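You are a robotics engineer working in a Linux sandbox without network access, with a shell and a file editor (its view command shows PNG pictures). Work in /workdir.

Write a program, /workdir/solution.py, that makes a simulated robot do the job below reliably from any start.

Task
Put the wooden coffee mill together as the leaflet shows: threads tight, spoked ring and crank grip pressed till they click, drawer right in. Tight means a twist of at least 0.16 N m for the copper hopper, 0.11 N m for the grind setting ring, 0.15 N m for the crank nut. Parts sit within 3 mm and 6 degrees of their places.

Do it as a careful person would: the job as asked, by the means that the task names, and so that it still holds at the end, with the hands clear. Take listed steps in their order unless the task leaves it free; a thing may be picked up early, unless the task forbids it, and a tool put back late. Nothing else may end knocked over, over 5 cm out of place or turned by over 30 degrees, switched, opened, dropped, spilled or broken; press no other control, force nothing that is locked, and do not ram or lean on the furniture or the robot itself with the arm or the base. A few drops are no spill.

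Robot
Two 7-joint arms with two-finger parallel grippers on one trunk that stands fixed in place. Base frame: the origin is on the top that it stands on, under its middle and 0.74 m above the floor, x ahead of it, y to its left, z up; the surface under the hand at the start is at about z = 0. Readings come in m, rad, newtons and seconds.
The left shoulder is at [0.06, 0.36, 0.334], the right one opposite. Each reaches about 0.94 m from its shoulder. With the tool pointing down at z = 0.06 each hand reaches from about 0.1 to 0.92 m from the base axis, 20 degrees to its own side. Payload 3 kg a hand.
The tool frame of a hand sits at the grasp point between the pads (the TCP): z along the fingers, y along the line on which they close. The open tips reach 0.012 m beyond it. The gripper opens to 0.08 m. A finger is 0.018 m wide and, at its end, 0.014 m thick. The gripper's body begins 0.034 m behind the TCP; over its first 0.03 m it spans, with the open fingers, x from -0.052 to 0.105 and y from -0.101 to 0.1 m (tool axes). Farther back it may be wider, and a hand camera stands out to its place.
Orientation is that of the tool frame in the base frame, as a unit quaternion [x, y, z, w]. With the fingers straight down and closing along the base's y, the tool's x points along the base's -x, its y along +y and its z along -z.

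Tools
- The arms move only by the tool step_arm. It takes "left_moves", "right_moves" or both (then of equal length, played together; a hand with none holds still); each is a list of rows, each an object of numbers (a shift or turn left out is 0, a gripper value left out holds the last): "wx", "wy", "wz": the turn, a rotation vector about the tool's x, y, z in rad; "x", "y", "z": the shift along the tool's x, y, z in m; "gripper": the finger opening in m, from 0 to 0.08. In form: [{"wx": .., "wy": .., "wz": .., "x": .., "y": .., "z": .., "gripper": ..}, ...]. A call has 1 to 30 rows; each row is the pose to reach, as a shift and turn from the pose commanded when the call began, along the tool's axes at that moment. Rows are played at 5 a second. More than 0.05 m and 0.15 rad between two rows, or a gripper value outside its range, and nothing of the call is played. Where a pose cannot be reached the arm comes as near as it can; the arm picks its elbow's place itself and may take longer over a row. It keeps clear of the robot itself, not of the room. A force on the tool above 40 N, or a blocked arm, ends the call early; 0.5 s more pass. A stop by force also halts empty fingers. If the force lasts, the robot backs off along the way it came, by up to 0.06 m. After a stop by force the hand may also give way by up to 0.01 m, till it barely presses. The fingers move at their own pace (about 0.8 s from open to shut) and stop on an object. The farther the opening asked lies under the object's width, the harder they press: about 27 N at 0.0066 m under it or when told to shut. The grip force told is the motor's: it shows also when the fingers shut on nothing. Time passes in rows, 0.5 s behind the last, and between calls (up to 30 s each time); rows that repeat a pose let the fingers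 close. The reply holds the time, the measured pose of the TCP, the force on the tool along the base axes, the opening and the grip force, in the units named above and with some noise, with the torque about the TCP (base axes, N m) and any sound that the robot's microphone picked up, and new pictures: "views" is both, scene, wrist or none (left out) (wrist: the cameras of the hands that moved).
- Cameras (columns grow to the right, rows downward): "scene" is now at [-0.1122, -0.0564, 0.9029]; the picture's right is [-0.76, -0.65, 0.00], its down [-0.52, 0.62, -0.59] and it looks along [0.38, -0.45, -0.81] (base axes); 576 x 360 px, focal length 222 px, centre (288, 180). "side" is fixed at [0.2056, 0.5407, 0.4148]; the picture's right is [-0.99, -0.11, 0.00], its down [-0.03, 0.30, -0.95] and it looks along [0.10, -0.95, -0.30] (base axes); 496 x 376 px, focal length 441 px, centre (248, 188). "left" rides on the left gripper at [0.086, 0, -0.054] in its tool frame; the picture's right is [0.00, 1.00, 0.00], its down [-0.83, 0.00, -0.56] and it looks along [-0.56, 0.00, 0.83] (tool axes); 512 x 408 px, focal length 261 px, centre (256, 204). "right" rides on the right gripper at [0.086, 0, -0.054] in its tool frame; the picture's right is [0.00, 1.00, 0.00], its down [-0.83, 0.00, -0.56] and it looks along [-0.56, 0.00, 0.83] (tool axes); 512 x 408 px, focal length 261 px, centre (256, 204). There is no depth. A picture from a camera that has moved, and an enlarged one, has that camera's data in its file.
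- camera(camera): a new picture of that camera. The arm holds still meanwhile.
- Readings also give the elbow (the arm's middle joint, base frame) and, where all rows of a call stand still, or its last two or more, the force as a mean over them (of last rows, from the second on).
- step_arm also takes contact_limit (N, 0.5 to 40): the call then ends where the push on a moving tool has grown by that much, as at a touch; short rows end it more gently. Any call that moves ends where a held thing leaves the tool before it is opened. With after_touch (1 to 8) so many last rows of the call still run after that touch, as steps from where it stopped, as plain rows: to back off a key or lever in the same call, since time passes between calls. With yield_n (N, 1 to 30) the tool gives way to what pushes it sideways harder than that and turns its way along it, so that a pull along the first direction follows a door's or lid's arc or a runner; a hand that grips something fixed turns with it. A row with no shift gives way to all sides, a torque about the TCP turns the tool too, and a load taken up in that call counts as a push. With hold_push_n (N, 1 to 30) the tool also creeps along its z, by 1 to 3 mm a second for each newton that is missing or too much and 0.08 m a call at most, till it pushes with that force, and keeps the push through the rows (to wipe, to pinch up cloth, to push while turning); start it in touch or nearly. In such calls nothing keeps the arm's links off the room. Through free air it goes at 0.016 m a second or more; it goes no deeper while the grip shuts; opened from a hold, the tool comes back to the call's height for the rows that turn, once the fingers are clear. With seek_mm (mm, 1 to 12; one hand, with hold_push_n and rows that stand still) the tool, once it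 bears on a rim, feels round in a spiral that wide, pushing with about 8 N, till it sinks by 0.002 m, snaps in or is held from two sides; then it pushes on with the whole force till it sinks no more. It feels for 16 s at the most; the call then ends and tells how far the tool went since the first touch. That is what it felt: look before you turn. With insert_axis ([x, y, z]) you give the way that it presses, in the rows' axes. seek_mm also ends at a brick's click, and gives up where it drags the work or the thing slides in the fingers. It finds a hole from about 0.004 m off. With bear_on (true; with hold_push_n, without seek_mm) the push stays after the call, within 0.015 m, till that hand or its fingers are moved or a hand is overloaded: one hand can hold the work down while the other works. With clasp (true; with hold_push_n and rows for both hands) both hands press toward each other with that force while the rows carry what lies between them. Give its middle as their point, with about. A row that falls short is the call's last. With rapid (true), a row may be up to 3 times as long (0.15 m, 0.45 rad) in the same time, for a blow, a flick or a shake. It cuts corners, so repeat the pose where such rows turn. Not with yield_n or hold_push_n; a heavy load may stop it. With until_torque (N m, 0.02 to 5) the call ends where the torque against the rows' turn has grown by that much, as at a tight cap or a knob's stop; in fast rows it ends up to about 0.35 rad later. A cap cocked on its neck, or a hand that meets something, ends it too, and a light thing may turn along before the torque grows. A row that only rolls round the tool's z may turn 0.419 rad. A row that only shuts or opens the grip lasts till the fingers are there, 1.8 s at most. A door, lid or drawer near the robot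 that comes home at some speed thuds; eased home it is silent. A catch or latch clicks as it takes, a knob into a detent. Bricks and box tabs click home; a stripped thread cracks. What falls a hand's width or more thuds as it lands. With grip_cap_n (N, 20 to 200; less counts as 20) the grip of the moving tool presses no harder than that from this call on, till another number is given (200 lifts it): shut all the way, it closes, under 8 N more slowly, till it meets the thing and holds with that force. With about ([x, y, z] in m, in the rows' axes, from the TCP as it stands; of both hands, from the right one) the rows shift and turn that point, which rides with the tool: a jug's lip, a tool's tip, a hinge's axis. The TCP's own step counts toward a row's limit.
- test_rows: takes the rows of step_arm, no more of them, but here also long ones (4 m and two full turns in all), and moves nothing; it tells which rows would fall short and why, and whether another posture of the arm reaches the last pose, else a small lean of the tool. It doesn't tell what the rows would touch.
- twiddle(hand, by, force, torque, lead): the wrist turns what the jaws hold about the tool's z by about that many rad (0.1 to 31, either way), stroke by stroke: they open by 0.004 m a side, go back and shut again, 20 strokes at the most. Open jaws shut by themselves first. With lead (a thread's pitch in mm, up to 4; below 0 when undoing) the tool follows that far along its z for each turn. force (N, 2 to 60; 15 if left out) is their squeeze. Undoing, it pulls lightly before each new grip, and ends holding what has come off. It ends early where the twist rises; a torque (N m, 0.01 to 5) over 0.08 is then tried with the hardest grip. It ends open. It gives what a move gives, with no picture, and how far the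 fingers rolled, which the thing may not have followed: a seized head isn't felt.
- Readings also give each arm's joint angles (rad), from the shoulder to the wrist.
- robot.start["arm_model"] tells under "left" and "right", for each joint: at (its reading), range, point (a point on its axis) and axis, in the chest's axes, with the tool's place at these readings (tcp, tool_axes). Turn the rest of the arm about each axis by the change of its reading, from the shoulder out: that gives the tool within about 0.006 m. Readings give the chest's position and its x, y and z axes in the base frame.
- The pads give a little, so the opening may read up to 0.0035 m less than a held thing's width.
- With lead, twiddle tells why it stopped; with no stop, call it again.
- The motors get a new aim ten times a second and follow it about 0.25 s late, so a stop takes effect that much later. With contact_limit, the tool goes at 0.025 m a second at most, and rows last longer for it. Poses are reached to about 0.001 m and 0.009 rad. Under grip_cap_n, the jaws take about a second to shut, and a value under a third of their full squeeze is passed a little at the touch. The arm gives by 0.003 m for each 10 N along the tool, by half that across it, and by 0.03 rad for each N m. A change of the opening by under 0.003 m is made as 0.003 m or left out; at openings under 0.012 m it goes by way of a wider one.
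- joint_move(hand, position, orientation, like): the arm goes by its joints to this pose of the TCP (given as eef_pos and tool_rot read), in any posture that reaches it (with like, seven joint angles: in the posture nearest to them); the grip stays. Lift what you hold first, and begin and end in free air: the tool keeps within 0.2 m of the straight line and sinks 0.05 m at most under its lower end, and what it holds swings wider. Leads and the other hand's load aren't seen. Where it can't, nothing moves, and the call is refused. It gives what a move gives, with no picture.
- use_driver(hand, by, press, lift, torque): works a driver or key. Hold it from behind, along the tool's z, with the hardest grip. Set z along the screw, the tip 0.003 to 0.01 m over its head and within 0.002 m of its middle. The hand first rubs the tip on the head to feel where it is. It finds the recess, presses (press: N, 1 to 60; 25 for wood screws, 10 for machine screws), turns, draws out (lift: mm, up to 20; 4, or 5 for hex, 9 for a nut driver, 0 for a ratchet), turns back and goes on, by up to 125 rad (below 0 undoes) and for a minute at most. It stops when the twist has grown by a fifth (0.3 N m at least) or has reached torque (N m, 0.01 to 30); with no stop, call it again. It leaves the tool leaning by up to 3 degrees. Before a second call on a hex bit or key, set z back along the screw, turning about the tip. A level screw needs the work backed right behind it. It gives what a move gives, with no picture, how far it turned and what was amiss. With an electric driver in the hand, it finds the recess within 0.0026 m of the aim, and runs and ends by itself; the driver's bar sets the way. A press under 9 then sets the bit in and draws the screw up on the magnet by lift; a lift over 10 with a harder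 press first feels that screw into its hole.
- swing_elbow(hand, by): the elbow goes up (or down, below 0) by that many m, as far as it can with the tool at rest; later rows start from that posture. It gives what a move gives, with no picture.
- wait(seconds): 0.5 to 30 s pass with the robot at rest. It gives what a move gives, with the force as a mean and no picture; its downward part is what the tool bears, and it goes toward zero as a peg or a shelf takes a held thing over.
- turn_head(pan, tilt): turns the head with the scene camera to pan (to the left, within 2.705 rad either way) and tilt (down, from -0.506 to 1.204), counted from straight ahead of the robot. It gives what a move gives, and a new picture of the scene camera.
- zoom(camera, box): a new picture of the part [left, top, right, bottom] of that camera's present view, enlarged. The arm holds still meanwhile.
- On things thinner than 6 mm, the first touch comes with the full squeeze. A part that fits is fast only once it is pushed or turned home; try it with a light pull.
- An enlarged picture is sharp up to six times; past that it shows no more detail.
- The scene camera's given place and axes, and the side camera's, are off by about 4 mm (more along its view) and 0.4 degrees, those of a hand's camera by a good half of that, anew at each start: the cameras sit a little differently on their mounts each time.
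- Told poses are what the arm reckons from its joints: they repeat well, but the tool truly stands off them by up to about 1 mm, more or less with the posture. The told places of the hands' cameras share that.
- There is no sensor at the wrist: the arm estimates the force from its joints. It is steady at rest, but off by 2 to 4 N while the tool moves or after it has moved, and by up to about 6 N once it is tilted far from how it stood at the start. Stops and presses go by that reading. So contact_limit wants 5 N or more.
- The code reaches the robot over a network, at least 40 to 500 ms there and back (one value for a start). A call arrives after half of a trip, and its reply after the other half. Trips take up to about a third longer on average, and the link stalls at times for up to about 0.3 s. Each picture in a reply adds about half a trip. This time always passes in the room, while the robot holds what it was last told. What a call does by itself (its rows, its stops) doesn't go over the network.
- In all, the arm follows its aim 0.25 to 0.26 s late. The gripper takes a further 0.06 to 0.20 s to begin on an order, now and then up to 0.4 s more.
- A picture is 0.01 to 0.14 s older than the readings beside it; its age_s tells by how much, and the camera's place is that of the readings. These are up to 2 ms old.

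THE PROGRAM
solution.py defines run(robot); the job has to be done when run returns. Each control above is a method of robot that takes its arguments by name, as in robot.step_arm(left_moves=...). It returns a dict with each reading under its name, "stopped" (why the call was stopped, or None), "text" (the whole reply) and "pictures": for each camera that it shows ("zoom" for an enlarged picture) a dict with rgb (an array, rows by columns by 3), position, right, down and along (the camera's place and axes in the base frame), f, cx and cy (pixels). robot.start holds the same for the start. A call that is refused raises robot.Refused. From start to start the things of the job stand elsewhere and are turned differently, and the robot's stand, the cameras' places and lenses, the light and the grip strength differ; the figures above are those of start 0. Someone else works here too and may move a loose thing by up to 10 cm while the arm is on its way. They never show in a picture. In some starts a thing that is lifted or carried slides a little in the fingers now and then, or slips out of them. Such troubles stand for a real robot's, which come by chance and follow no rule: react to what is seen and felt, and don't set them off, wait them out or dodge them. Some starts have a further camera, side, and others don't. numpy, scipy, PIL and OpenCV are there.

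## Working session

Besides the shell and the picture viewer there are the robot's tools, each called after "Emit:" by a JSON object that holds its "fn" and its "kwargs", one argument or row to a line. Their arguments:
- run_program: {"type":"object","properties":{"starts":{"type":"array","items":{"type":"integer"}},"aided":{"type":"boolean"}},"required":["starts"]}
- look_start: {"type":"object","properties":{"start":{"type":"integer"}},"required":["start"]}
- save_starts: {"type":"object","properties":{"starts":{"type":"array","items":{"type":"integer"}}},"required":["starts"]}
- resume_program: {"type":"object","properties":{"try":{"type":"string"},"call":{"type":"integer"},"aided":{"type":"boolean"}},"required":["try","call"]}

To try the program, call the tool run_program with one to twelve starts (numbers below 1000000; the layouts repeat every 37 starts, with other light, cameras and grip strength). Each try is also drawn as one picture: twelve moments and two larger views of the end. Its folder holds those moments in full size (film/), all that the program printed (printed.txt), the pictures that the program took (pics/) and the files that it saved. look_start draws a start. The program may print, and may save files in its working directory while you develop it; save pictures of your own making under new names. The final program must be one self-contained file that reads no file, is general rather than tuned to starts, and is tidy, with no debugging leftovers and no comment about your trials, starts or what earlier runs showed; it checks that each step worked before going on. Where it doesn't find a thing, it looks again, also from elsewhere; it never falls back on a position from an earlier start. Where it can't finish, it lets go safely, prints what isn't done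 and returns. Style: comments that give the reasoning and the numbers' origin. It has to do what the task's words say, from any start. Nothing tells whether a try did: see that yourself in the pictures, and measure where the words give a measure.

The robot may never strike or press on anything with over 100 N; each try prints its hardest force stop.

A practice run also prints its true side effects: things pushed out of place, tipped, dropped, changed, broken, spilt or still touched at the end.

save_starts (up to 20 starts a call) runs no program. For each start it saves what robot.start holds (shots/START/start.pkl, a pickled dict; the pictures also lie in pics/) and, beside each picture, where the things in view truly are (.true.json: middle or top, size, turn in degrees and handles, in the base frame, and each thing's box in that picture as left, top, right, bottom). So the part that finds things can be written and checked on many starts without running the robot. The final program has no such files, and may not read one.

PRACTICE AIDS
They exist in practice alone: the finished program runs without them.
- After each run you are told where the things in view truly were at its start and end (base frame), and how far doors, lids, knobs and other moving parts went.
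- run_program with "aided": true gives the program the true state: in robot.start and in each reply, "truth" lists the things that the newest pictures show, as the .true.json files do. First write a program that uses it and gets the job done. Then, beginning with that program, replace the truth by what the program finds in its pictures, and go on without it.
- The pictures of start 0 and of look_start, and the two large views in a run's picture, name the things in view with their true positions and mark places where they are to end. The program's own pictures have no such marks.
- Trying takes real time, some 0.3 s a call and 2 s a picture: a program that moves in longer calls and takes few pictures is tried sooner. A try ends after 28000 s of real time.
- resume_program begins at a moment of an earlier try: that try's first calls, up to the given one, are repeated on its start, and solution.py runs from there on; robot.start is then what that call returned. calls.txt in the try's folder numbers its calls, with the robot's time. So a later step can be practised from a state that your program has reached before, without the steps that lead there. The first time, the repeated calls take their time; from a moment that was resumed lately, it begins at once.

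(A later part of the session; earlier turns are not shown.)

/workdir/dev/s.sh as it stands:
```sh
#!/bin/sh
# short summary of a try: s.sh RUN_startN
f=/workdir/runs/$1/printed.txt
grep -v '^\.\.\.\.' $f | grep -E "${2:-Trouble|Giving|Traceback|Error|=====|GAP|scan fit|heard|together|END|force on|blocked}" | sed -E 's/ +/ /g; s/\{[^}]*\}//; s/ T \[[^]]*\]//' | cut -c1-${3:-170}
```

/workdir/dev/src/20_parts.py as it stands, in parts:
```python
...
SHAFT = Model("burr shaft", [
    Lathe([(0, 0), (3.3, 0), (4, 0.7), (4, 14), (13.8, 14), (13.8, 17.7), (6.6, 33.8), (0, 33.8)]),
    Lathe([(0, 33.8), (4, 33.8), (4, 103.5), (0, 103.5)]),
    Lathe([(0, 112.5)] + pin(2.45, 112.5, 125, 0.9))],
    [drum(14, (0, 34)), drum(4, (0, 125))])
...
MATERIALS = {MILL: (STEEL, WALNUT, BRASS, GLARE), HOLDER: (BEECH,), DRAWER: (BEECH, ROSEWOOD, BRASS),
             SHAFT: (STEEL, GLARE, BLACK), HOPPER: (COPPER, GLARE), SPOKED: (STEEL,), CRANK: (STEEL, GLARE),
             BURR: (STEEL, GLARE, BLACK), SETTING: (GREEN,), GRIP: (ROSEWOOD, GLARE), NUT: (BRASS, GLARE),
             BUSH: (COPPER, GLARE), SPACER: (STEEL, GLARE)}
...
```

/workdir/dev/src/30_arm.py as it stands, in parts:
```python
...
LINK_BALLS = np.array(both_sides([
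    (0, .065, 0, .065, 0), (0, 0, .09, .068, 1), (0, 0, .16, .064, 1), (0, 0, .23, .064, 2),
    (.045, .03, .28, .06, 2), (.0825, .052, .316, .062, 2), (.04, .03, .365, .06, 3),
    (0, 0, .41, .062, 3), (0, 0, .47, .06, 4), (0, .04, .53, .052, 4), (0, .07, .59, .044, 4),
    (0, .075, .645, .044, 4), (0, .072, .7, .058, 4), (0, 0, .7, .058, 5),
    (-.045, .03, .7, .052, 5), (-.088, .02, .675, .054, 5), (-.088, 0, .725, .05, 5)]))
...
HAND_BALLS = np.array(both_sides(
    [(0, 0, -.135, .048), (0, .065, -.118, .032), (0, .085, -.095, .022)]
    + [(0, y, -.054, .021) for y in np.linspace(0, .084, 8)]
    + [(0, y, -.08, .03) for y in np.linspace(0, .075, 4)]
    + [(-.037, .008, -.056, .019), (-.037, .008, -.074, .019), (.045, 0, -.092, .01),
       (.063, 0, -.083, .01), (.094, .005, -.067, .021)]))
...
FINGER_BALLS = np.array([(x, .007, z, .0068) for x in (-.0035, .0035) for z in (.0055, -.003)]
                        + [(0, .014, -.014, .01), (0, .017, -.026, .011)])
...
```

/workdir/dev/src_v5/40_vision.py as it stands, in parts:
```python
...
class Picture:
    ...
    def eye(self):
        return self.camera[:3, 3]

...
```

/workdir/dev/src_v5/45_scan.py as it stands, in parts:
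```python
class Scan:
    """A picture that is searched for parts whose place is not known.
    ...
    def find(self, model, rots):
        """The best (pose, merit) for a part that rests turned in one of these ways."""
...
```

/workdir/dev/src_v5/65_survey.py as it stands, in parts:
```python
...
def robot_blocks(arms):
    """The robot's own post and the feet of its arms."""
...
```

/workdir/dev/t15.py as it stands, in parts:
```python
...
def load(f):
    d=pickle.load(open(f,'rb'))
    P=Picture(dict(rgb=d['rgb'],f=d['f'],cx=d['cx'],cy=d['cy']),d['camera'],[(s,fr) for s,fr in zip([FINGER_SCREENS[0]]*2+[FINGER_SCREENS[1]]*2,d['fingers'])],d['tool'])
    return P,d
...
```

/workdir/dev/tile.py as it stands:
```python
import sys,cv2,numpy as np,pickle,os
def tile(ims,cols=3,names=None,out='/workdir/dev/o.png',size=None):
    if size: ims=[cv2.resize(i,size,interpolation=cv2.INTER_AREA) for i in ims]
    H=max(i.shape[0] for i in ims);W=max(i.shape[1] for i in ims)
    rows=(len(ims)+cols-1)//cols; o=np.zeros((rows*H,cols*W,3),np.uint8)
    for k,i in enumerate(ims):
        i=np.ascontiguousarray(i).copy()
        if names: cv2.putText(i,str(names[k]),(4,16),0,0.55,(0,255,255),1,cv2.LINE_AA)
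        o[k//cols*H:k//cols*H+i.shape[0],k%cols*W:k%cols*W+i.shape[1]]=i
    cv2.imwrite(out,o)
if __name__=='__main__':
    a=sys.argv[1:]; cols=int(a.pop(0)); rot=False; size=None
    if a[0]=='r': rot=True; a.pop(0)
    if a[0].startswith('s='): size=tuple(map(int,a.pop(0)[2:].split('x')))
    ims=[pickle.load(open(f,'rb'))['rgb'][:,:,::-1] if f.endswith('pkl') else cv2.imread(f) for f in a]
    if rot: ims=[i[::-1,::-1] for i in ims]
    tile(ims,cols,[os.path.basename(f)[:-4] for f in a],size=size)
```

```bash
cd /workdir; cat dev/src/50_cell.py dev/src/55_planning.py
```

```text
# --------------------------------------------------------------------------------------
# The cell: the robot, its hand cameras, and what is known of the room.
# --------------------------------------------------------------------------------------
# What a finger hides, with y counted from its pad's face: the pad and the knuckle.
FINGER_SCREENS = [Brick((-9, 9), (-0.3, 15), (-6.2, 11.2)), Brick((-11, 11), (7, 28), (-40, -6))]
# Four sharp edges of the black pad on the open finger at +y and at -y, measured in enlarged pictures.
PAD_EDGES = np.array([[(8.5, 50.1, -3), (8.5, 50.1, 8.6)], [(8.5, 43.8, 10.04), (8.5, 48.8, 10.04)],
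                      [(6, 48.7, -5.7), (-7, 48.7, -5.7)], [(-8.5, 42.8, -5.7), (-8.5, 47.8, -5.7)]])
PADS = [Model("pad", [Wire(PAD_EDGES * (1, side, 1))], round_=False) for side in (1, -1)]
# A hand camera is off by a good half of 4 mm (more along its view) and 0.4 degrees.
CAMERA_SPREAD = [2.5 * MM, 2.5 * MM, 5 * MM] + [0.25 * DEG] * 3
ARM_ERROR = 0.3 * MM        # how far the tool's told height is off, as measured by touch
GOOD_FIT = 0.55             # share of an outline that has to lie on edges; right fits give 0.7 up


def told_camera(shot):
    u, _, v = np.linalg.svd(np.c_[shot["right"], shot["down"], shot["along"]])
    return pose(shot["position"], u @ v)


class Cell:
    def __init__(self, robot):
        self.robot, self.reply = robot, robot.start
        self.arms = self.left, self.right = Arm(self, "left"), Arm(self, "right")
        self.things = {model: Thing(model) for model in (
            MILL, HOLDER, DRAWER, BURR, SHAFT, HOPPER, SPOKED, BUSH, SETTING, SPACER, CRANK, NUT, GRIP)}
        self.mill = self.things[MILL]
        self.fitted = {self.mill: np.eye(4)}      # what is on the mill, with its pose there
        self.lens = {arm: robot.start["pictures"][arm.side] for arm in self.arms}
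        self.mount = {arm: inverse(arm.tool) @ told_camera(self.lens[arm]) for arm in self.arms}
        self.head_error = np.zeros(3)
        self.fixtures = []
        self.tape = self.wall = self.front = None     # y of the tape and the side wall, x of the front wall
        self.settled = True       # whether the last readings were taken at rest
        self.open_catches = 0     # how many were put on or heard to spring open, and have not clicked since

    def call(self, name, **arguments):
        reply = getattr(self.robot, name)(**arguments)
        if "left_eef_pos" in reply:
            self.reply, self.settled = reply, name == "wait"
        heard = " ".join(re.findall(r"heard: (.*)", reply["text"]))
        for sound in re.findall("pop|snap|click", heard):
            self.open_catches = max(self.open_catches + (1 if sound == "pop" else -1), 0)
        return reply

    @property
    def floor(self):
        """The height that a travelling hand keeps: over the hopper, and over whatever is not found yet."""
        return max([0.06] + [thing.model.height + 0.01 for thing in self.things.values() if thing.frame is None])

    def standing(self, without=()):
        """The things whose place is known and which are in no hand."""
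        return [thing for thing in self.things.values() if thing.frame is not None
                and thing not in without and all(thing is not arm.load for arm in self.arms)]

    def loose(self):
        """The parts that may be put elsewhere; the shaft stands only in its holder."""
        return [thing for thing in self.standing(self.fitted)
                if thing.model is not HOLDER and (thing.model is not SHAFT or thing.lies)]

    def blocks(self):
        return Blocks([box_block(np.eye(4), (-1, 2), (-2, 2), (-1, 0))] + self.fixtures
                      + [block for thing in self.standing() for block in thing.blocks])

    def gaps(self, balls, things):
        """Room between balls (x, y, z, radius) and each of these things, and the fixtures (None)."""
        owned = [(None, block) for block in self.fixtures] + [(t, block) for t in things for block in t.blocks]
        apart = (Blocks([block for _, block in owned]).distances(balls[:, :3]) - balls[:, 3:]).min(0)
        gaps = {}
        for (owner, _), gap in zip(owned, apart):
            gaps[owner] = min(gap, gaps.get(owner, np.inf))
        return gaps

    def set_mill(self, frame):
        for thing, on_mill in self.fitted.items():
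            thing.frame = frame @ on_mill

    def assembly(self):
        return joined("mill", [(thing.model, on_mill) for thing, on_mill in self.fitted.items()])

    # ---- hand cameras ----
    def look(self, arm, point, size):
        """An enlarged picture from a hand camera that spans size round a point.

        The camera's told place does not keep to the hand as that rolls, so it is reckoned from the tool's."""
        if not self.settled:
            self.call("wait", seconds=0.5)
        tool = arm.tool
        whole = Picture(self.lens[arm], tool @ self.mount[arm])
        half = whole.size / 2 * np.clip(size / whole.pixel_size(point) / whole.size[1], 1 / 6, 1)
        middle = np.clip(whole.project(point), half, whole.size - half)
        box = np.r_[middle - half, middle + half].round().astype(int).tolist()
        shot = self.call("zoom", camera=arm.side, box=box)["pictures"]["zoom"]
        fingers = [(solid, tool @ upright(0, 0, 0, side) @ pose((0, arm.width / 2, 0)))
                   for solid in FINGER_SCREENS for side in (0, np.pi)]
        return Picture(shot, whole.camera, fingers, tool)

    def screen(self, picture, subjects, arm):
        """Lets the other things hide what lies behind them in a picture."""
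        others = [(thing.model, thing.frame) for thing in self.standing(subjects)]
        if arm.load is not None and arm.load not in subjects:
            others.append((arm.load.model, picture.tool @ arm.in_hand))
        picture.screens = picture.fingers + [
            (solid, frame) for model, frame in others for solid in model.solids
            if picture.shows(picture.project(carry(frame, model.skin))).any()]

    def calibrate(self, arm):
        """Finds how the camera truly sits on the hand, from the pads of the open fingers.

        That makes it exact where it counts: at the fingers and just beyond them."""
        arm.fingers(OPEN)
        sightings, seen = [], []
        for pad in PADS:
            picture = self.look(arm, carry(arm.tool, pad.middle), 0.042)
            picture.screens = []
            sightings.append((picture, pad))
            seen.append(best_shift(picture, pad, picture.tool, picture.camera[:3, :2].T, 10 * MM, 0.5 * MM)[0])

        def place(numbers):
            back = inverse(nudged(np.eye(4), np.eye(4), numbers))
            return [picture.camera @ back @ inverse(picture.camera) @ picture.tool for picture, _ in sightings]

        def misses(scaled):
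            pixels = [picture.project(carry(frame, pad.skin[::9])) - picture.project(carry(found, pad.skin[::9]))
                      for (picture, pad), frame, found in zip(sightings, place(scaled * CAMERA_SPREAD), seen)]
            return np.r_[np.vstack(pixels).ravel() / 3, scaled]

        # The first guess comes from the two pads singly, the last from all their edges together.
        guess = least_squares(misses, np.zeros(6)).x * CAMERA_SPREAD
        numbers, share = adjust(sightings, place, CAMERA_SPREAD, (1.5 * MM, 0.8 * MM, 0.4 * MM), guess)
        if share < GOOD_FIT:
            raise Trouble(f"the {arm.side} camera does not show the fingers as it should")
        self.mount[arm] = self.mount[arm] @ nudged(np.eye(4), np.eye(4), numbers)
        return share

    def search(self, picture, model, frame, reach, yaw_reach):
        """Finds a part that stands up to reach off on the table, and is turned by up to yaw_reach."""
        middle = carry(frame, model.middle)
        step = np.clip(reach / 12, 0.8 * MM, 2.5 * MM)
        turns = int(yaw_reach * model.size / 2 / (1.5 * step))
        yaws = np.arange(-turns, turns + 1) * yaw_reach / max(turns, 1)
        frame = best_turn(picture, model, frame, middle, yaws, reach, step)[0]
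        # The two edges of a thin wall can trap the fit one edge too near or too far.
        ahead = 3 * MM * unit(picture.camera[:3, 2] * (1, 1, 0))
        starts = [shifted(frame, k * ahead) for k in ((0, 1, -1) if model is DRAWER else (0,))]
        return max((fit(picture, model, start, pose(carry(start, model.middle)),
                        [3 * MM, 3 * MM, ARM_ERROR, 0, 0, min(yaw_reach, 0.1)], max(1.5 * step, 1.5 * MM))
                    for start in starts), key=lambda found: found[1])


# --------------------------------------------------------------------------------------
# Planning: which arm takes a part, by which hold, and what has to be moved first.
# Costs are on the scale of Arm.strain, where an easy posture costs about 1.
# --------------------------------------------------------------------------------------
PAD = np.array([(x, 0, z) for x in np.linspace(-8.4, 8.4, 7) for z in np.linspace(-5.6, 12, 11)]) * MM
YAWS = np.arange(0, 360, 20) * DEG
HAND_GAP = 2.5 * MM         # least room between the hand and a thing beside it
LOAD_GAP = 6 * MM           # the same for a load, of which only points on the skin are checked
LIFT = 0.08                 # from this height above its grasp the camera has a part in the middle
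CLEARING_COST = 2.5         # for each part that has to be put aside first
STAGING_COST = 2.5          # for setting the part itself down and taking it anew
FAILURE_COST = 1.5          # for each time that a hold has gone wrong


class Hold:
    """One way to grasp a part: the tool's pose in the part's frame, and the width there."""

    def __init__(self, tool, width, cost):
        self.tool, self.width, self.cost = tool, width, cost
        self.opening = min(width + 14 * MM, OPEN)
        self.least = max(width - 4.5 * MM, 0.5 * MM)      # the pads give by up to 3.5 mm
        self.lean = tilt_of(tool @ np.diag([1, -1, -1, 1]))
        # Whether it can both take a lying part and stand it on the table.
        self.rights = 30 * DEG < self.lean < 56 * DEG and (carry(tool, HAND_BALLS[:, :3])[:, 2] > HAND_BALLS[:, 3]).all()


def holds(width, band, pitches, at=(0, 0), yaws=(0,), cost=0.0):
    """Holds whose pads reach down to the foot of a band of heights (mm) and bear on it at a place.

    The pitches (degrees) come in the order of preference."""
    found = []
    for yaw, (rank, pitch) in itertools.product(yaws, enumerate(pitches)):
        rot = hand_rot(yaw * DEG, pitch * DEG)
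        pad = PAD @ rot.T
        height = band[0] * MM - pad[:, 2].min()
        bearing = pad[pad[:, 2] + height <= band[1] * MM].mean(0)
        place = np.r_[np.array(at) * MM - bearing[:2], height]
        found.append(Hold(pose(place, rot), width * MM, cost + 0.3 * rank))
    return found


# Up to 55 degrees a hold can put a part on the mill; the steeper ones are for lying parts.
LEANS = (0, 20, -20, 35, -35, 45, -45, 55, -55, 10, -10, 68, -68, 79, -79, 90, -90)

# The band of each hold is what stays free once the part is on the mill. Over the shaft,
# whose tip would meet the palm, the planner finds that only the leaning holds will do.
HOLDS = {
    MILL: holds(51.2, (71.5, 80), (0,), yaws=range(0, 360, 30)),
    # Across both walls or on one; the more the fingers lean, the farther back they clear the front.
    DRAWER: [hold for side in (1, -1) for rank, pitch in enumerate((15, 30, 0)) for hold in
             holds(74, (12, 34), [side * pitch], (0, pitch / 4 - 20), [-90 * side], 0.3 * rank)
             + holds(3.7, (17, 34), [side * pitch], (35.15, pitch / 4 - 14), [-90 * side], 1.5 + 0.3 * rank)
             + holds(3.7, (17, 34), [side * pitch], (-35.15, pitch / 4 - 14), [-90 * side], 1.5 + 0.3 * rank)]
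    + [hold for side in (1, -1) for hold in
       holds(74, (12, 34), side * np.array([-15, -30]), (0, 10), [-90 * side], 2.0)
       + holds(3.7, (17, 34), (0, 20, -20), (0, 54.65), [90 + 90 * side], 2.0)],
    BURR: holds(42, (11, 19), LEANS),
    SHAFT: holds(8, (84, 103), LEANS),
    HOPPER: holds(59.2, (32, 54), (40, 35, 45, 0, 20, -20, -45, 55, 88, -88)),
    SPOKED: holds(23.2, (12.5, 20), (35, 45, 0, 20, -20, -45)),
    BUSH: holds(20, (17, 23), LEANS),
    SETTING: holds(39.8, (9, 20), LEANS),
    SPACER: holds(20, (1.5, 9), LEANS),
    # With its arm towards the camera the crank hides the shaft.
    CRANK: holds(18, (1.5, 10), (0, 20, -20)) + holds(18, (1.5, 10), (0, 20, -20), yaws=(180,), cost=2.0),
    NUT: holds(24.4, (4.5, 14), LEANS),
    # The ball sits where the pads' grooves cross, 3 mm beyond the TCP.
    GRIP: [Hold(pose((0, 0, 0.0235), hand_rot(0, pitch * DEG)) @ pose((0, 0, -0.003)), 0.0288, 0.3 * rank)
           for rank, pitch in enumerate(LEANS)],
}


# Holds that only serve to put a part elsewhere: a lying part by its ends, the crank by its pin
# or its arm, the drawer by the far ends of its walls.
SPARE_HOLDS = {model: [Hold(pose((0.003, 0, model.height / 2), turn(1, -np.pi / 2) @ turn(2, side)),
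                            model.height, 2.0) for side in (np.pi / 2, -np.pi / 2)]
               for model in (BURR, HOPPER, BUSH, SETTING, SPACER, NUT, GRIP)}
SPARE_HOLDS[CRANK] = (holds(7, (11, 23), (0, 20), (72, 0), range(0, 360, 30), 2.0)
                      + holds(13.4, (1.5, 8.7), (0, 25, -25, 50), (40, 0), (0, 180), 2.0))
SPARE_HOLDS[DRAWER] = [hold for side in (1, -1) for hold in
                       holds(3.7, (17, 34), (0, 25, -25, 50), (35.15 * side, 25), (90, -90), 2.0)
                       + holds(3.7, (17, 34), (45, -45), (0, 54.65), (90 + 90 * side,), 2.6)]
# In a tight place the hand may come askew; the fingers turn the part their way as they shut.
SKEWS = np.array([0, 6, -6, 13, -13, 21, -21, 30, -30]) * DEG


def way_down(tool, rise):
    return [shifted(tool, rise * UP), tool]


def cheapest(options):
    return min(filter(None, options), key=lambda option: option.cost, default=None)


class Planner:
    def __init__(self, cell):
        self.cell = cell

    def best_way(self, arm, ways, opening, thing=None, in_hand=None, may_clear=False, other_joints=REST):
        """The cheapest of several ways (lists of tool poses), or None.

        thing is what the hand is after, and in_hand its pose if it is carried. With may_clear,
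        loose parts in the way only add to the cost and are named."""
        cell = self.cell
        others = cell.standing([thing])
        movable = cell.loose() if may_clear else []
        rated = []
        for way in ways:
            tools = along(way, 0.015, 0.2)
            balls = swept(tools, arm.hand_balls(opening, loaded=False))
            if (balls[:, 2] < balls[:, 3] - 0.5 * MM).any():
                continue
            gaps = cell.gaps(balls, others)
            if in_hand is not None:
                skin = np.c_[thing.model.skin, np.full(len(thing.model.skin), LOAD_GAP - HAND_GAP)]
                load = swept(np.array(tools) @ in_hand, skin)
                for other, gap in cell.gaps(load, [t for t in others if t not in cell.fitted]).items():
                    gaps[other] = min(gap, gaps[other])
                balls = np.vstack([balls, load])
            in_way = [other for other in gaps if gaps[other] < HAND_GAP]
            if all(other in movable for other in in_way):
                tightest = min(gap for other, gap in gaps.items() if other not in in_way)
                rated.append(SimpleNamespace(cost=CLEARING_COST * len(in_way) + 100 * max(0.012 - tightest, 0),
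                                             arm=arm, tools=way, opening=opening, skew=0, in_way=in_way, room=balls))
        best, blocks = None, cell.blocks()
        for option in sorted(rated, key=lambda option: option.cost):
            if best and best.cost < option.cost + 1.4:
                break
            posture = arm.best_posture(option.tools, opening, blocks, other_joints)
            if posture:
                option.cost, option.posture = option.cost + posture[0], posture[1]
                best = cheapest([best, option])
        return best

    def best_grasp(self, arm, thing, frame, hold, may_clear, skew=None):
        """The best way to a part at a pose.

        With a skew, for tight places, the fingers open less and may come aslant and a little off the middle."""
        # The pads have to be at one height; a lying round part is counted round from its top.
        lies = tilt_of(frame) > 0.5
        first = np.arctan2(frame[2, 1], frame[2, 0]) if lies else 0
        tools = [frame @ upright(0, 0, 0, spin) @ hold.tool for spin in (first + YAWS if thing.model.round else [0])]
        tools = [tool for tool in tools if tool[2, 2] < -0.5 and abs(tool[2, 1]) < 0.25]
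        # On a thin lying part the fingers' outer corners stop just short of the table.
        lifts = [1.4 * MM - carry(tool, PAD)[:, 2].min() + abs(tool[2, 1]) * (hold.opening / 2 + FINGER_THICKNESS)
                 for tool in tools]
        tools = [shifted(tool, max(lift, 0) * UP) for tool, lift in zip(tools, lifts) if lift < 7 * MM]
        opening, ways = hold.opening, [way_down(tool, LIFT) for tool in tools]
        if skew is not None:
            across = 0 if thing.model.round and not lies else abs(skew)
            opening = min(hold.width / np.cos(across) + 0.018 * np.tan(across) + 9 * MM, OPEN)
            tools = [shifted(tool, aside * np.cross(tool[:3, 1], UP)) for tool in tools for aside in (0, 4 * MM, -4 * MM)]
            tools = [swung(tool, tool[:3, 3], skew * UP) for tool in tools]
            ways = ([way_down(tool, LIFT) for tool in tools]
                    + [[tool @ pose((0, 0, -LIFT)), tool] for tool in tools if tool[2, 2] > -0.98])
        grasp = self.best_way(arm, ways, opening, thing, may_clear=may_clear)
        if grasp:
            tool, grasp.skew = grasp.tools[-1], skew or 0
            grasp.hold, grasp.in_hand = hold, inverse(swung(tool, tool[:3, 3], -grasp.skew * UP)) @ frame
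            grasp.cost += hold.cost + FAILURE_COST * thing.failures.count((arm, hold))
        return grasp

    def plan(self, thing, options, work, arms, may_clear=True):
        """Chooses the arm and hold with which a part is taken and its work is done.

        work(grasp) gives the ways that do the work with the tool at that pose on the part.
        Gives the best grasp that suits the work (or None) and the best use for each arm and hold."""
        best, uses = None, []
        for hold, arm in itertools.product(sorted(options, key=lambda h: h.cost), arms[::-1]):
            if best and best.cost < hold.cost + 2.6:
                break
            use = self.best_way(arm, work(hold.tool), hold.opening, thing, inverse(hold.tool), may_clear)
            if use:
                use.hold = hold
                uses.append(use)
                grasp = self.best_grasp(arm, thing, thing.frame, hold, may_clear)
                if grasp:
                    grasp.cost, grasp.use = grasp.cost + use.cost, use
                    best = cheapest([best, grasp])
        return best, sorted(uses, key=lambda use: use.cost + use.hold.cost)

    def spots(self, thing, keep_clear):
        """Places on the job's side of the tape where a part can be put, the best first."""
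        cell, model = self.cell, thing.model
        grid = np.array([(x, y, 0.01) for x in np.arange(0.12, 0.58, 0.015)
                         for y in np.arange(cell.wall + 0.08, cell.tape, 0.015)])
        reach = model.size / 2 if thing.lies else norm((model.skin - model.middle)[:, :2]).max()
        beside = Blocks(cell.fixtures + [block for other in cell.standing([thing]) for block in other.blocks])
        room = beside.distance(grid) - reach
        for balls in keep_clear:
            low = balls[balls[:, 2] - balls[:, 3] < model.height + 0.01]
            if len(low):
                room = np.minimum(room, cKDTree(low[:, :2]).query(grid[:, :2])[0] - reach - low[:, 3].mean())
        # An arm works best some 0.42 m from its shoulder; 45 mm round a part let the fingers in.
        awkward = np.min([abs(norm((grid - arm.shoulder)[:, :2]) - 0.42) for arm in cell.arms], 0)
        merit = np.minimum(room, 0.045) - 0.15 * awkward - 0.03 * norm(grid - cell.mill.middle)
        chosen = []
        for k in np.argsort(-merit):
            if room[k] > 0.012 and all(norm(grid[k] - other) > 0.04 for other in chosen):
                chosen.append(grid[k])
        return [upright(*place[:2]) for place in chosen]

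    def plan_move(self, thing, keep_clear, suits, may_clear):
        """A grasp and a use that set a part down at a free spot that suits, or None."""
        for skew in [None, *SKEWS]:
            grasps = [self.best_grasp(arm, thing, thing.frame, hold, may_clear, skew)
                      for hold in HOLDS[thing.model] + SPARE_HOLDS.get(thing.model, []) for arm in self.cell.arms]
            grasps = sorted(filter(None, grasps), key=lambda grasp: grasp.cost)
            # A lying part is stood up if that can be done, else it is laid down again.
            for rot in [np.eye(3)] * (thing.model is not SHAFT) + [thing.frame[:3, :3]] * bool(thing.lies):
                grasp = self.plan_rest(thing, thing.model.resting(rot), grasps, keep_clear, suits)
                if grasp:
                    return grasp
        return None

    def plan_rest(self, thing, rest, grasps, keep_clear, suits):
        """The first of these grasps with which a part can be set down in a resting pose, with its use."""
        able = [grasp for grasp in grasps if (rest @ inverse(grasp.in_hand))[2, 2] < -0.5]
        able = [grasp for grasp in able if len(grasp.in_way) == len(able[0].in_way)][:5]
        for spot in self.spots(thing, keep_clear)[:25] if able else []:
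            frames = [spot @ upright(0, 0, 0, yaw) @ rest for yaw in YAWS[::2]]
            if thing.model.round and rest[2, 2] == 1:
                frames = frames if suits(frames[0]) else []
            else:
                frames = [frame for frame in frames if suits(frame)]
            for grasp in able if frames else []:
                grasp.work = lambda tool: [way_down(frame @ tool, LIFT) for frame in frames]
                grasp.use = self.best_way(grasp.arm, grasp.work(inverse(grasp.in_hand)), grasp.hold.opening,
                                          thing, grasp.in_hand)
                if grasp.use and grasp.use.cost < 4:
                    return grasp
        return None
```

```bash
cd /workdir; cat dev/src/60_handling.py; sh dev/s.sh 043_start19 . 220 | tail -70
```

```text
# --------------------------------------------------------------------------------------
# Taking parts and setting them down.
# --------------------------------------------------------------------------------------
TOUCH = 7.0                 # N; the force reading is off by up to 4 N on the move


class Hands(Planner):
    # ---- moving ----
    def go(self, way):
        """Brings an arm to the beginning of a way, with the other arm parked."""
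        way.arm.other.park()
        if way.arm.load is None and abs(way.arm.width - way.opening) > 3 * MM:
            way.arm.fingers(way.opening)
        way.arm.travel(way.posture)
        way.arm.way_in = way.tools[:2]

    def feel(self, arm, goal, slow=0.0, limit=TOUCH):
        """Goes straight to a pose, ending at a touch; gives how far it stayed short.

        A stop comes a quarter of a second late, so the last stretch is done in short rows.
        The force reading can stop the hand in free air, so a stop counts only if the next
        try gets no farther."""
        short = np.inf
        for _ in range(5):
            far, start, tools = norm((goal - arm.command)[:3, 3]), arm.command, []
            if far > slow + 2 * MM and short == np.inf:
                start = pose(goal[:3, 3] + (start - goal)[:3, 3] * slow / far, goal[:3, :3])
                tools = between(arm.command, start, 0.01, 0.05)
            tools += between(start, goal, 0.8 * MM, 0.05)
            stopped = any(arm.play(tools[k:k + MAX_ROWS], contact_limit=limit)["stopped"]
                          for k in range(0, len(tools), MAX_ROWS))
            before, short = short, norm((goal - arm.tool)[:3, 3])
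            if not stopped or before - short < 0.7 * MM:
                break
        return short

    # ---- looking ----
    def face(self, point, distance, arms, headings=YAWS):
        """Takes a hand camera to where it looks down at a point along one of the headings.

        Gives the arm, or None if none gets there."""
        options = []
        for arm in arms:
            ahead = carry(self.cell.mount[arm], (0, 0, distance))
            ways = [[pose(point, hand_rot(heading, pitch * DEG)) @ pose(-ahead)]
                    for heading in headings for pitch in (0, 15)]
            options.append(self.best_way(arm, ways, OPEN))
        way = cheapest(options)
        if way:
            self.go(way)
            return way.arm

    def locate(self, thing, arm, reach=0.015):
        """Places a part anew from where the hand is."""
        cell = self.cell
        picture = cell.look(arm, thing.middle, thing.model.size + 2 * reach)
        cell.screen(picture, [thing], arm)
        turns = 40 * DEG if thing.lies else 0 if thing.model.round else 12 * DEG
        frame, share = cell.search(picture, thing.model, thing.frame, reach, turns)
        if share < GOOD_FIT:
            for lost in [thing] + [cell.things[HOLDER]] * (thing.model is SHAFT and not thing.lies):
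                lost.lose(lost.middle)
            raise Trouble(f"the {thing} is not where it was")
        frame[2, 3] = thing.frame[2, 3]
        thing.frame = frame

    def see_load(self, arm):
        """Looks how the part truly sits in the fingers; it may have slid on the pads or swung between them."""
        cell, model = self.cell, arm.load.model
        picture = cell.look(arm, carry(arm.tool @ arm.in_hand, model.middle), model.size + 0.016)
        tool = picture.tool
        frame = tool @ arm.in_hand
        askew = 3 * DEG if model is GRIP else 0.7 * DEG       # flat pads do not set a ball straight
        spread = np.array([0.6 * MM, 0.3 * MM, 0.8 * MM, askew, 2 * DEG, askew])
        seen, share = fit(picture, model, frame, tool, spread, 1.5 * MM)
        expected, needed = len(picture.outline(model, frame)[0]), share + 0.08
        # One picture says little about the distance, so only what weight can do is tried: a slide
        # straight down or up, and a swing between the pads. It has to fit clearly better.
        tries = [best_shift(picture, model, swung(frame, tool[:3, 3], swing * tool[:3, 1]), [UP], 8 * MM, 0.5 * MM)
                 for swing in np.arange(-24, 25, 3) * DEG]
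        for start, _ in sorted(tries, key=lambda found: -found[1])[:3]:
            other, other_share = fit(picture, model, start, tool, 1.5 * spread, 1.2 * MM)
            other_share *= min(len(picture.outline(model, other)[0]) / max(expected, 1), 1)
            if other_share > needed:
                seen, share, needed = other, other_share, other_share
        if share < GOOD_FIT:
            raise Trouble(f"the {arm.load} does not sit in the fingers as it was taken")
        arm.in_hand = inverse(tool) @ seen

    def see_mill(self, arm):
        """Places the mill anew as this arm's camera sees it; each arm's told place is off by up to 1 mm."""
        cell, model = self.cell, self.cell.assembly()
        frame = upright(*cell.mill.frame[:2, 3], 0, yaw_of(cell.mill.frame))
        picture = cell.look(arm, carry(frame, model.middle), 0.19)
        cell.screen(picture, cell.fitted, arm)
        frame, share = cell.search(picture, model, frame, 0.02, 6 * DEG)
        if share < GOOD_FIT:
            raise Trouble("the mill is not where it was")
        cell.set_mill(frame)
        return picture

    def inspect(self, arms, headings=YAWS):
        """Looks at the mill from where a camera has all of it in view; gives the arm and the picture."""
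        top = max(thing.frame[2, 3] + thing.model.height for thing in self.cell.fitted)
        arm = self.face(carry(self.cell.mill.frame, (0, 0, top - 0.03)), 0.21, arms, headings)
        if arm is None:
            raise Trouble("no camera gets a view of the mill")
        return arm, self.see_mill(arm)

    # ---- taking and leaving ----
    def close_on(self, thing, arm, hold, tool):
        """Comes down to a part and shuts the fingers on it."""
        opening = arm.width
        arm.line(arm.short_of(tool, 0.045))
        if self.feel(arm, tool) > 3 * MM:       # a finger that lands on the part stays 6 mm short or more
            thing.failures.append((arm, hold))
            raise Trouble(f"the hand met something on its way to the {thing}")
        arm.fingers(0)
        if not hold.least < arm.width < hold.width + 2 * MM:
            arm.fingers(opening)
            if thing in self.cell.loose():
                thing.lose(thing.middle)
            raise Trouble(f"the fingers did not close on the {thing}")
        arm.load, arm.in_hand, arm.hold = thing, inverse(arm.tool) @ thing.frame, hold
        # The fingers push the part to their middle.
        arm.in_hand[1, 3] = inverse(hold.tool)[1, 3]

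    def take(self, thing, grasp):
        arm = grasp.arm
        self.go(grasp)
        self.locate(thing, arm)
        pinch = carry(thing.frame, inverse(grasp.in_hand)[:3, 3])
        frame = swung(thing.frame, pinch, grasp.skew * UP)
        tool = frame @ inverse(grasp.in_hand)
        room = swept(along([arm.command, tool], 0.015, 0.1), arm.hand_balls(grasp.opening))
        if min(self.cell.gaps(room, self.cell.standing([thing])).values()) < -MM:
            raise Trouble(f"the {thing} stands too near to something for the hand as it is")
        arm.grasp, thing.frame = grasp, frame
        self.close_on(thing, arm, grasp.hold, tool)

    def bring(self, arm, work):
        """Lifts the load and carries it to the beginning of the best way that does the work."""
        arm.line(arm.short_of(arm.command, LIFT), 0.015)
        way = self.best_way(arm, work(inverse(arm.in_hand)), arm.hold.opening, arm.load, arm.in_hand)
        if way is None:
            raise Trouble(f"no way to bring the {arm.load}")
        self.go(way)
        return way

    def let_go(self, arm):
        arm.load.frame, arm.load = arm.tool @ arm.in_hand, None
        arm.fingers(arm.hold.opening)

    def set_down(self, way):
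        """Lowers the load along a way till it rests on the table, and leaves it there."""
        arm, thing = way.arm, way.arm.load
        spot = way.tools[-1] @ arm.in_hand
        with contextlib.suppress(Trouble):      # it is looked at again once it is down
            self.see_load(arm)
        tool = spot @ inverse(arm.in_hand)
        arm.line(shifted(tool, 0.025 * UP))
        self.feel(arm, shifted(tool, -1 * MM * UP), 0.008)
        self.let_go(arm)
        thing.frame = spot
        arm.rise(LIFT)
        self.locate(thing, arm)

    def put_back(self, arm):
        """Returns the load to where it came from; how it then stands has to be seen anew."""
        thing = arm.load
        arm.back_off()
        self.go(arm.grasp)
        down = arm.putting((0, 0, 0), thing.frame[:3, 3])
        arm.line(arm.short_of(down, 0.05))
        self.feel(arm, down, 0.02)
        self.let_go(arm)
        thing.lose(thing.middle)

    def move(self, thing, keep_clear, suits=lambda frame: True, depth=2):
        """Puts a part elsewhere on the table; tells whether there was a way."""
        grasp = self.plan_move(thing, keep_clear, suits, depth > 0)
        if grasp and grasp.in_way:
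            return (self.move(grasp.in_way[0], keep_clear + [grasp.room, grasp.use.room], depth=depth - 1)
                    and self.move(thing, keep_clear, suits, depth))
        if grasp:
            self.take(thing, grasp)
            self.set_down(self.bring(grasp.arm, grasp.work))
        return grasp is not None

    def prepare(self, thing, options, work, arms):
        """Moves parts about till a hand can take this one and do its work; gives that grasp."""
        for _ in range(10):
            grasp, uses = self.plan(thing, options, work, arms)
            if not uses:
                break

            def suits(frame):
                pairs = [(use.arm, use.hold) for use in uses[:2]]
                if tilt_of(frame) > 0.5:
                    # Laid down again, it has to point so that a leaning hand can stand it up.
                    pairs = [(arm, hold) for arm in self.cell.arms for hold in HOLDS[thing.model]
                             if grasp is None and hold.rights]
                trials = (self.best_grasp(arm, thing, frame, hold, False) for arm, hold in pairs)
                return any(trial and trial.cost - trial.hold.cost < 3.5 for trial in trials)

            # Where no good hold for the work is to be had as the part stands, it is set down anew.
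            if grasp is None or grasp.use.cost > uses[0].cost + STAGING_COST:
                if thing in self.cell.loose() and self.move(thing, [uses[0].room], suits):
                    continue
            if grasp is None:
                break
            in_way = grasp.in_way + grasp.use.in_way
            if not in_way:
                return grasp
            if not self.move(in_way[0], [grasp.room, grasp.use.room]):
                break
        raise Trouble(f"no hand can take the {thing} to its place")
[241] fit034 in hand moved [ 0.75 -0.04 -0.49] [0.11 0.55 0.08] [0.92, 0.92, 0.92, 0.8]
[242] fit035 mill at [ 398. -126.69 -0.12] yaw -102.0 tilt 0.0 share 0.67 ERR [-3. -0.7] along 2.7 side r
[244] step_arm r  [ 399.8 -125.8 151.9] F [1.0, 0.8, -0.2] w 21.9 | stopped in row 19 (right hand): touch
[245] step_arm r  [ 399.1 -126.1 151.9] F [-0.2, 1.2, -0.3] w 21.9 | stopped in row 6 (right hand): touch
[245] landed spoked ring [ -0.62 0.56 124.15]
[255] ===== close_catches t 817 real 1446
[261] fit036 mill at [ 400.64 -126.09 0.62] yaw -104.5 tilt 0.0 share 0.83 ERR [-0.4 -0.1] along -0.2 side r
[264] step_arm r  [ 401.1 -125.9 154.1] F [-0.6, 0.1, 1.9] w 14.7 | stopped in row 19 (right hand): touch
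[265] step_arm r  [ 400.9 -126. 154.1] F [0.0, 1.4, 0.7] w 15.0 | stopped in row 5 (right hand): touch
[270] step_arm r  [ 401.2 -125.7 152.5] F [-4.9, -2.0, 22.4] w 14.7 | heard: snap
[271] ===== put_on bronze bush t 859 real 1493
[271] plan bronze bush right cost 2.6+1.6 w20 pitch 0 skew 0 in way [] uses [('l', 1.5), ('r', 1.6)] 1.0s
[276] fit037 bronze bush at [ 513.02 -380.82 0.04] yaw 0.0 tilt 0.0 share 0.94 ERR [-1. 0.2] along -1.0 side r
[283] fit038 in hand moved [ 0.05 -0.04 -1.04] [ 0.01 0.4 -0. ] [0.92, 0.92, 0.92, 0.92]
[284] fit039 mill at [ 400.85 -124.99 0.2 ] yaw -104.5 tilt 0.0 share 0.83 ERR [-0.1 1. ] along -1.0 side r
[285] fit040 burr shaft at [ 401. -125.58 58.2 ] yaw -104.5 tilt 0.0 share 0.85 ERR [-0. 0.4] along -0.4 side r
[285] guide [ 0.15 -0.59 0. ] turn 0
[289] step_arm r  [ 400.9 -125.8 152.4] F [1.6, -0.1, -0.3] w 18.3 | stopped in row 8 (right hand): touch
[290] step_arm r  [ 401. -125.8 152.4] F [1.9, -0.3, 0.1] w 18.3 | stopped in row 4 (right hand): touch
[290] landed bronze bush [ 0.65 0.22 124.54]
[292] ===== screw_on grind setting ring t 917 real 1566
[292] plan grind setting ring left cost 2.8+1.6 w40 pitch 0 skew 0 in way [] uses [('l', 1.6), ('r', 1.7)] 1.6s
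[299] fit041 grind setting ring at [390.06 63.57 0.02] yaw 120.0 tilt 0.0 share 0.89 ERR [ 0.1 -0.4] along -0.4 side l
[308] fit042 in hand moved [-0.07 0.14 -0.41] [0.02 0.08 0. ] [0.84, 0.84, 0.84, 0.83]
[309] fit043 mill at [ 401.48 -125.24 0.15] yaw -104.4 tilt 0.0 share 0.86 ERR [0.5 0.8] along -0.9 side l
[310] fit044 burr shaft at [ 401.5 -125.84 58.15] yaw -104.4 tilt 0.0 share 0.84 ERR [0.5 0.2] along -0.3 side l
[310] guide [ 0.02 -0.59 0. ] turn 0
[312] step_arm l  [ 401.4 -125.9 157.7] F [-2.6, 0.9, 0.3] w 37.8 | stopped in row 20 (left hand): touch
[313] step_arm l  [ 401.3 -126.1 157.7] F [-2.0, 0.3, 1.4] w 37.8 | stopped in row 5 (left hand): touch
[313] landed grind setting ring [ 0.93 0.08 137.07]
[314] twiddle l  [ 400.7 -125.5 153.7] F [-1.2, 0.6, -1.3] w 57.6 | fingers rolled: 18.675 / strokes: 7
[315] twiddle l  [ 401.1 -125. 153.6] F [-0.8, 2.1, -0.1] w 57.6 | fingers rolled: 0.035 / strokes: 2 / stopped: the twist at the wrist rose to the torque asked for
[325] fit045 mill at [ 400.46 -125.9 0.11] yaw -104.5 tilt 0.0 share 0.90 ERR [-0.5 0.1] along -0.5 side l
[326] fit046 grind setting ring at [ 400.44 -125.83 132.33] yaw -104.5 tilt 0.0 share 0.94 ERR [-0.6 0.2] along -0.6 side l
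[326] GAP grind setting ring 0.2
[326] ===== put_on crank spacer t 1084 real 1768
[326] plan crank spacer None uses [('l', 1.4), ('l', 1.6), ('r', 1.4)] 7.2s
[326] move crank spacer None [ 0.5 -0.18] -> None 97.5s
Trouble: no hand can take the crank spacer to its place. Trying again.
[328] plan crank spacer None uses [('l', 1.4), ('l', 1.6), ('r', 1.4)] 11.8s
[328] move crank spacer None [ 0.5 -0.18] -> None 75.7s
Trouble: no hand can take the crank spacer to its place. Trying again.
[341] fit047 mill at [ 399.35 -124.62 -0.03] yaw -104.4 tilt 0.0 share 0.92 ERR [-1.6 1.4] along -1.8 side s
[341] scan fit048 None holde 0.96 crank 0.89 grip 0.78 t84 nut 0.92 space 0.20 | missing ['crank grip', 'crank spacer'] 16s
[347] scan fit049 right grip 0.79 t84 space 0.00 | missing ['crank spacer'] 7s
[351] scan fit050 right space 0.68 | missing [] 0s
[351] plan crank spacer None uses [('r', 1.2), ('l', 1.5), ('r', 1.3)] 8.1s
[351] move crank spacer None [ 0.5 -0.18] -> None 104.2s
Trouble: no hand can take the crank spacer to its place. Trying again.
[353] plan crank spacer None uses [('r', 1.2), ('l', 1.5), ('r', 1.3)] 13.5s
[353] move crank spacer None [ 0.5 -0.18] -> None 114.9s
Trouble: no hand can take the crank spacer to its place. Trying again.
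[368] fit051 mill at [ 400.6 -126.2 -0.14] yaw -104.3 tilt 0.0 share 0.92 ERR [-0.4 -0.2] along -0.4 side s
[368] scan fit052 None holde 0.97 crank 0.86 grip 0.78 t84 nut 0.91 space 0.57 | missing ['crank grip', 'crank spacer'] 14s
[373] scan fit053 right grip 0.80 t84 space 0.00 | missing ['crank spacer'] 9s
[377] scan fit054 right space 0.67 | missing [] 1s
[377] plan crank spacer None uses [('r', 1.3), ('l', 1.8), ('r', 1.9)] 13.6s
[377] move crank spacer None [ 0.5 -0.18] -> None 100.1s
Trouble: no hand can take the crank spacer to its place. Trying again.
[379] plan crank spacer None uses [('r', 1.3), ('l', 1.8), ('r', 1.9)] 10.2s
[379] move crank spacer None [ 0.5 -0.18] -> None 62.4s
Trouble: no hand can take the crank spacer to its place. Trying again.
[394] fit055 mill at [ 400.19 -125.42 -0.25] yaw -104.3 tilt 0.0 share 0.91 ERR [-0.8 0.6] along -0.8 side s
[394] scan fit056 None holde 0.96 crank 0.87 grip 0.78 t84 nut 0.90 space 0.61 | missing ['crank grip', 'crank spacer'] 16s
[399] scan fit057 right grip 0.80 t84 space 0.00 | missing ['crank spacer'] 6s
[403] scan fit058 right space 0.69 | missing [] 0s
[403] plan crank spacer None uses [('r', 1.3), ('l', 1.7), ('r', 1.3)] 4.8s
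[403] move crank spacer None [ 0.5 -0.18] -> None 89.4s
Giving up: no hand can take the crank spacer to its place. Not done: crank spacer, crank, crank nut, crank grip
[408] END real 2803
```

```bash
cd /workdir; cat dev/lib.py; cat > dev/t18.py <<'E'
from lib import *
import tracemalloc,resource
def rss(): return resource.getrusage(resource.RUSAGE_SELF).ru_maxrss/1024
print('after import',rss())
d=pickle.load(open('/workdir/runs/043_start19/fit003.pkl','rb')); print(d['rgb'].shape)
P=Picture(d,d['camera']); print('picture',rss())
class A: shoulder=np.array([.06,-.36,.334])
class B: shoulder=np.array([.06,.36,.334])
balls=np.tile([[9,9,9,.01]],(int(sys.argv[1]),1))
t=time.time()
s=Scan(P,balls,robot_blocks([A,B]),[(0,.72),(.165-.7,.165+.13)],.165); print('scan',rss(),time.time()-t)
for m in MATERIALS:
    if m is SHAFT: continue
    t=time.time(); f,mer=s.find(m,[np.eye(3)]); print(m.name,f is not None and f[:2,3].round(3),'%.2f'%mer,'%.0f MB %.1fs'%(rss(),time.time()-t))
print(len(HAND_BALLS),len(LINK_BALLS),len(FINGER_BALLS))
E
cd dev; python3 t18.py 400
```

```text
import os
os.environ['OMP_NUM_THREADS']='1'
import pickle,glob,sys,json,time
sys.path.insert(0,'/workdir/dev')
from tile import tile
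for f in sorted(glob.glob('/workdir/dev/src/*.py')): exec(compile(open(f).read(),f,'exec'))
np.set_printoptions(precision=3,suppress=True,linewidth=170)
def campose(p):
    R=np.c_[p['right'],p['down'],p['along']];u,_,v=np.linalg.svd(R);return pose(p['position'],u@v)
def draw(P,items,scale=1,rot=True):
    im=cv2.resize(P.rgb[:,:,::-1],None,fx=scale,fy=scale,interpolation=cv2.INTER_CUBIC)
    for model,frame in items:
        own,n=P.outline(model,frame);uv=P.project(carry(frame,own))
        for u in uv: cv2.circle(im,(int((u[0]*scale-.5)*16),int((u[1]*scale-.5)*16)),13,(255,255,0),-1,cv2.LINE_AA,4)
    return im[::-1,::-1] if rot else im
MODELS=dict(mill=MILL,drawer=DRAWER,burr=BURR,shaft=SHAFT,holder=HOLDER,hopper=HOPPER,spoked=SPOKED,bush=BUSH,setting=SETTING,spacer=SPACER,crank=CRANK,nut=NUT,grip=GRIP)
after import 94.86328125
(1080, 1728, 3)
picture 143.01953125
scan 534.703125 4.440143585205078
mill body False 0.00 535 MB 1.5s
shaft holder [ 0.528 -0.367] 0.47 535 MB 2.0s
drawer False 0.00 535 MB 0.9s
copper hopper False 0.00 535 MB 0.2s
spoked ring [0.677 0.238] 0.32 535 MB 1.1s
crank [ 0.532 -0.326] 0.42 535 MB 4.4s
ring burr [0.671 0.075] 0.43 535 MB 0.4s
grind setting ring False 0.00 535 MB 0.2s
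crank grip False 0.00 535 MB 0.1s
crank nut False 0.00 535 MB 0.1s
bronze bush [ 0.502 -0.385] 0.81 535 MB 0.2s
crank spacer [ 0.008 -0.525] 0.28 535 MB 0.3s
35 27 6
```

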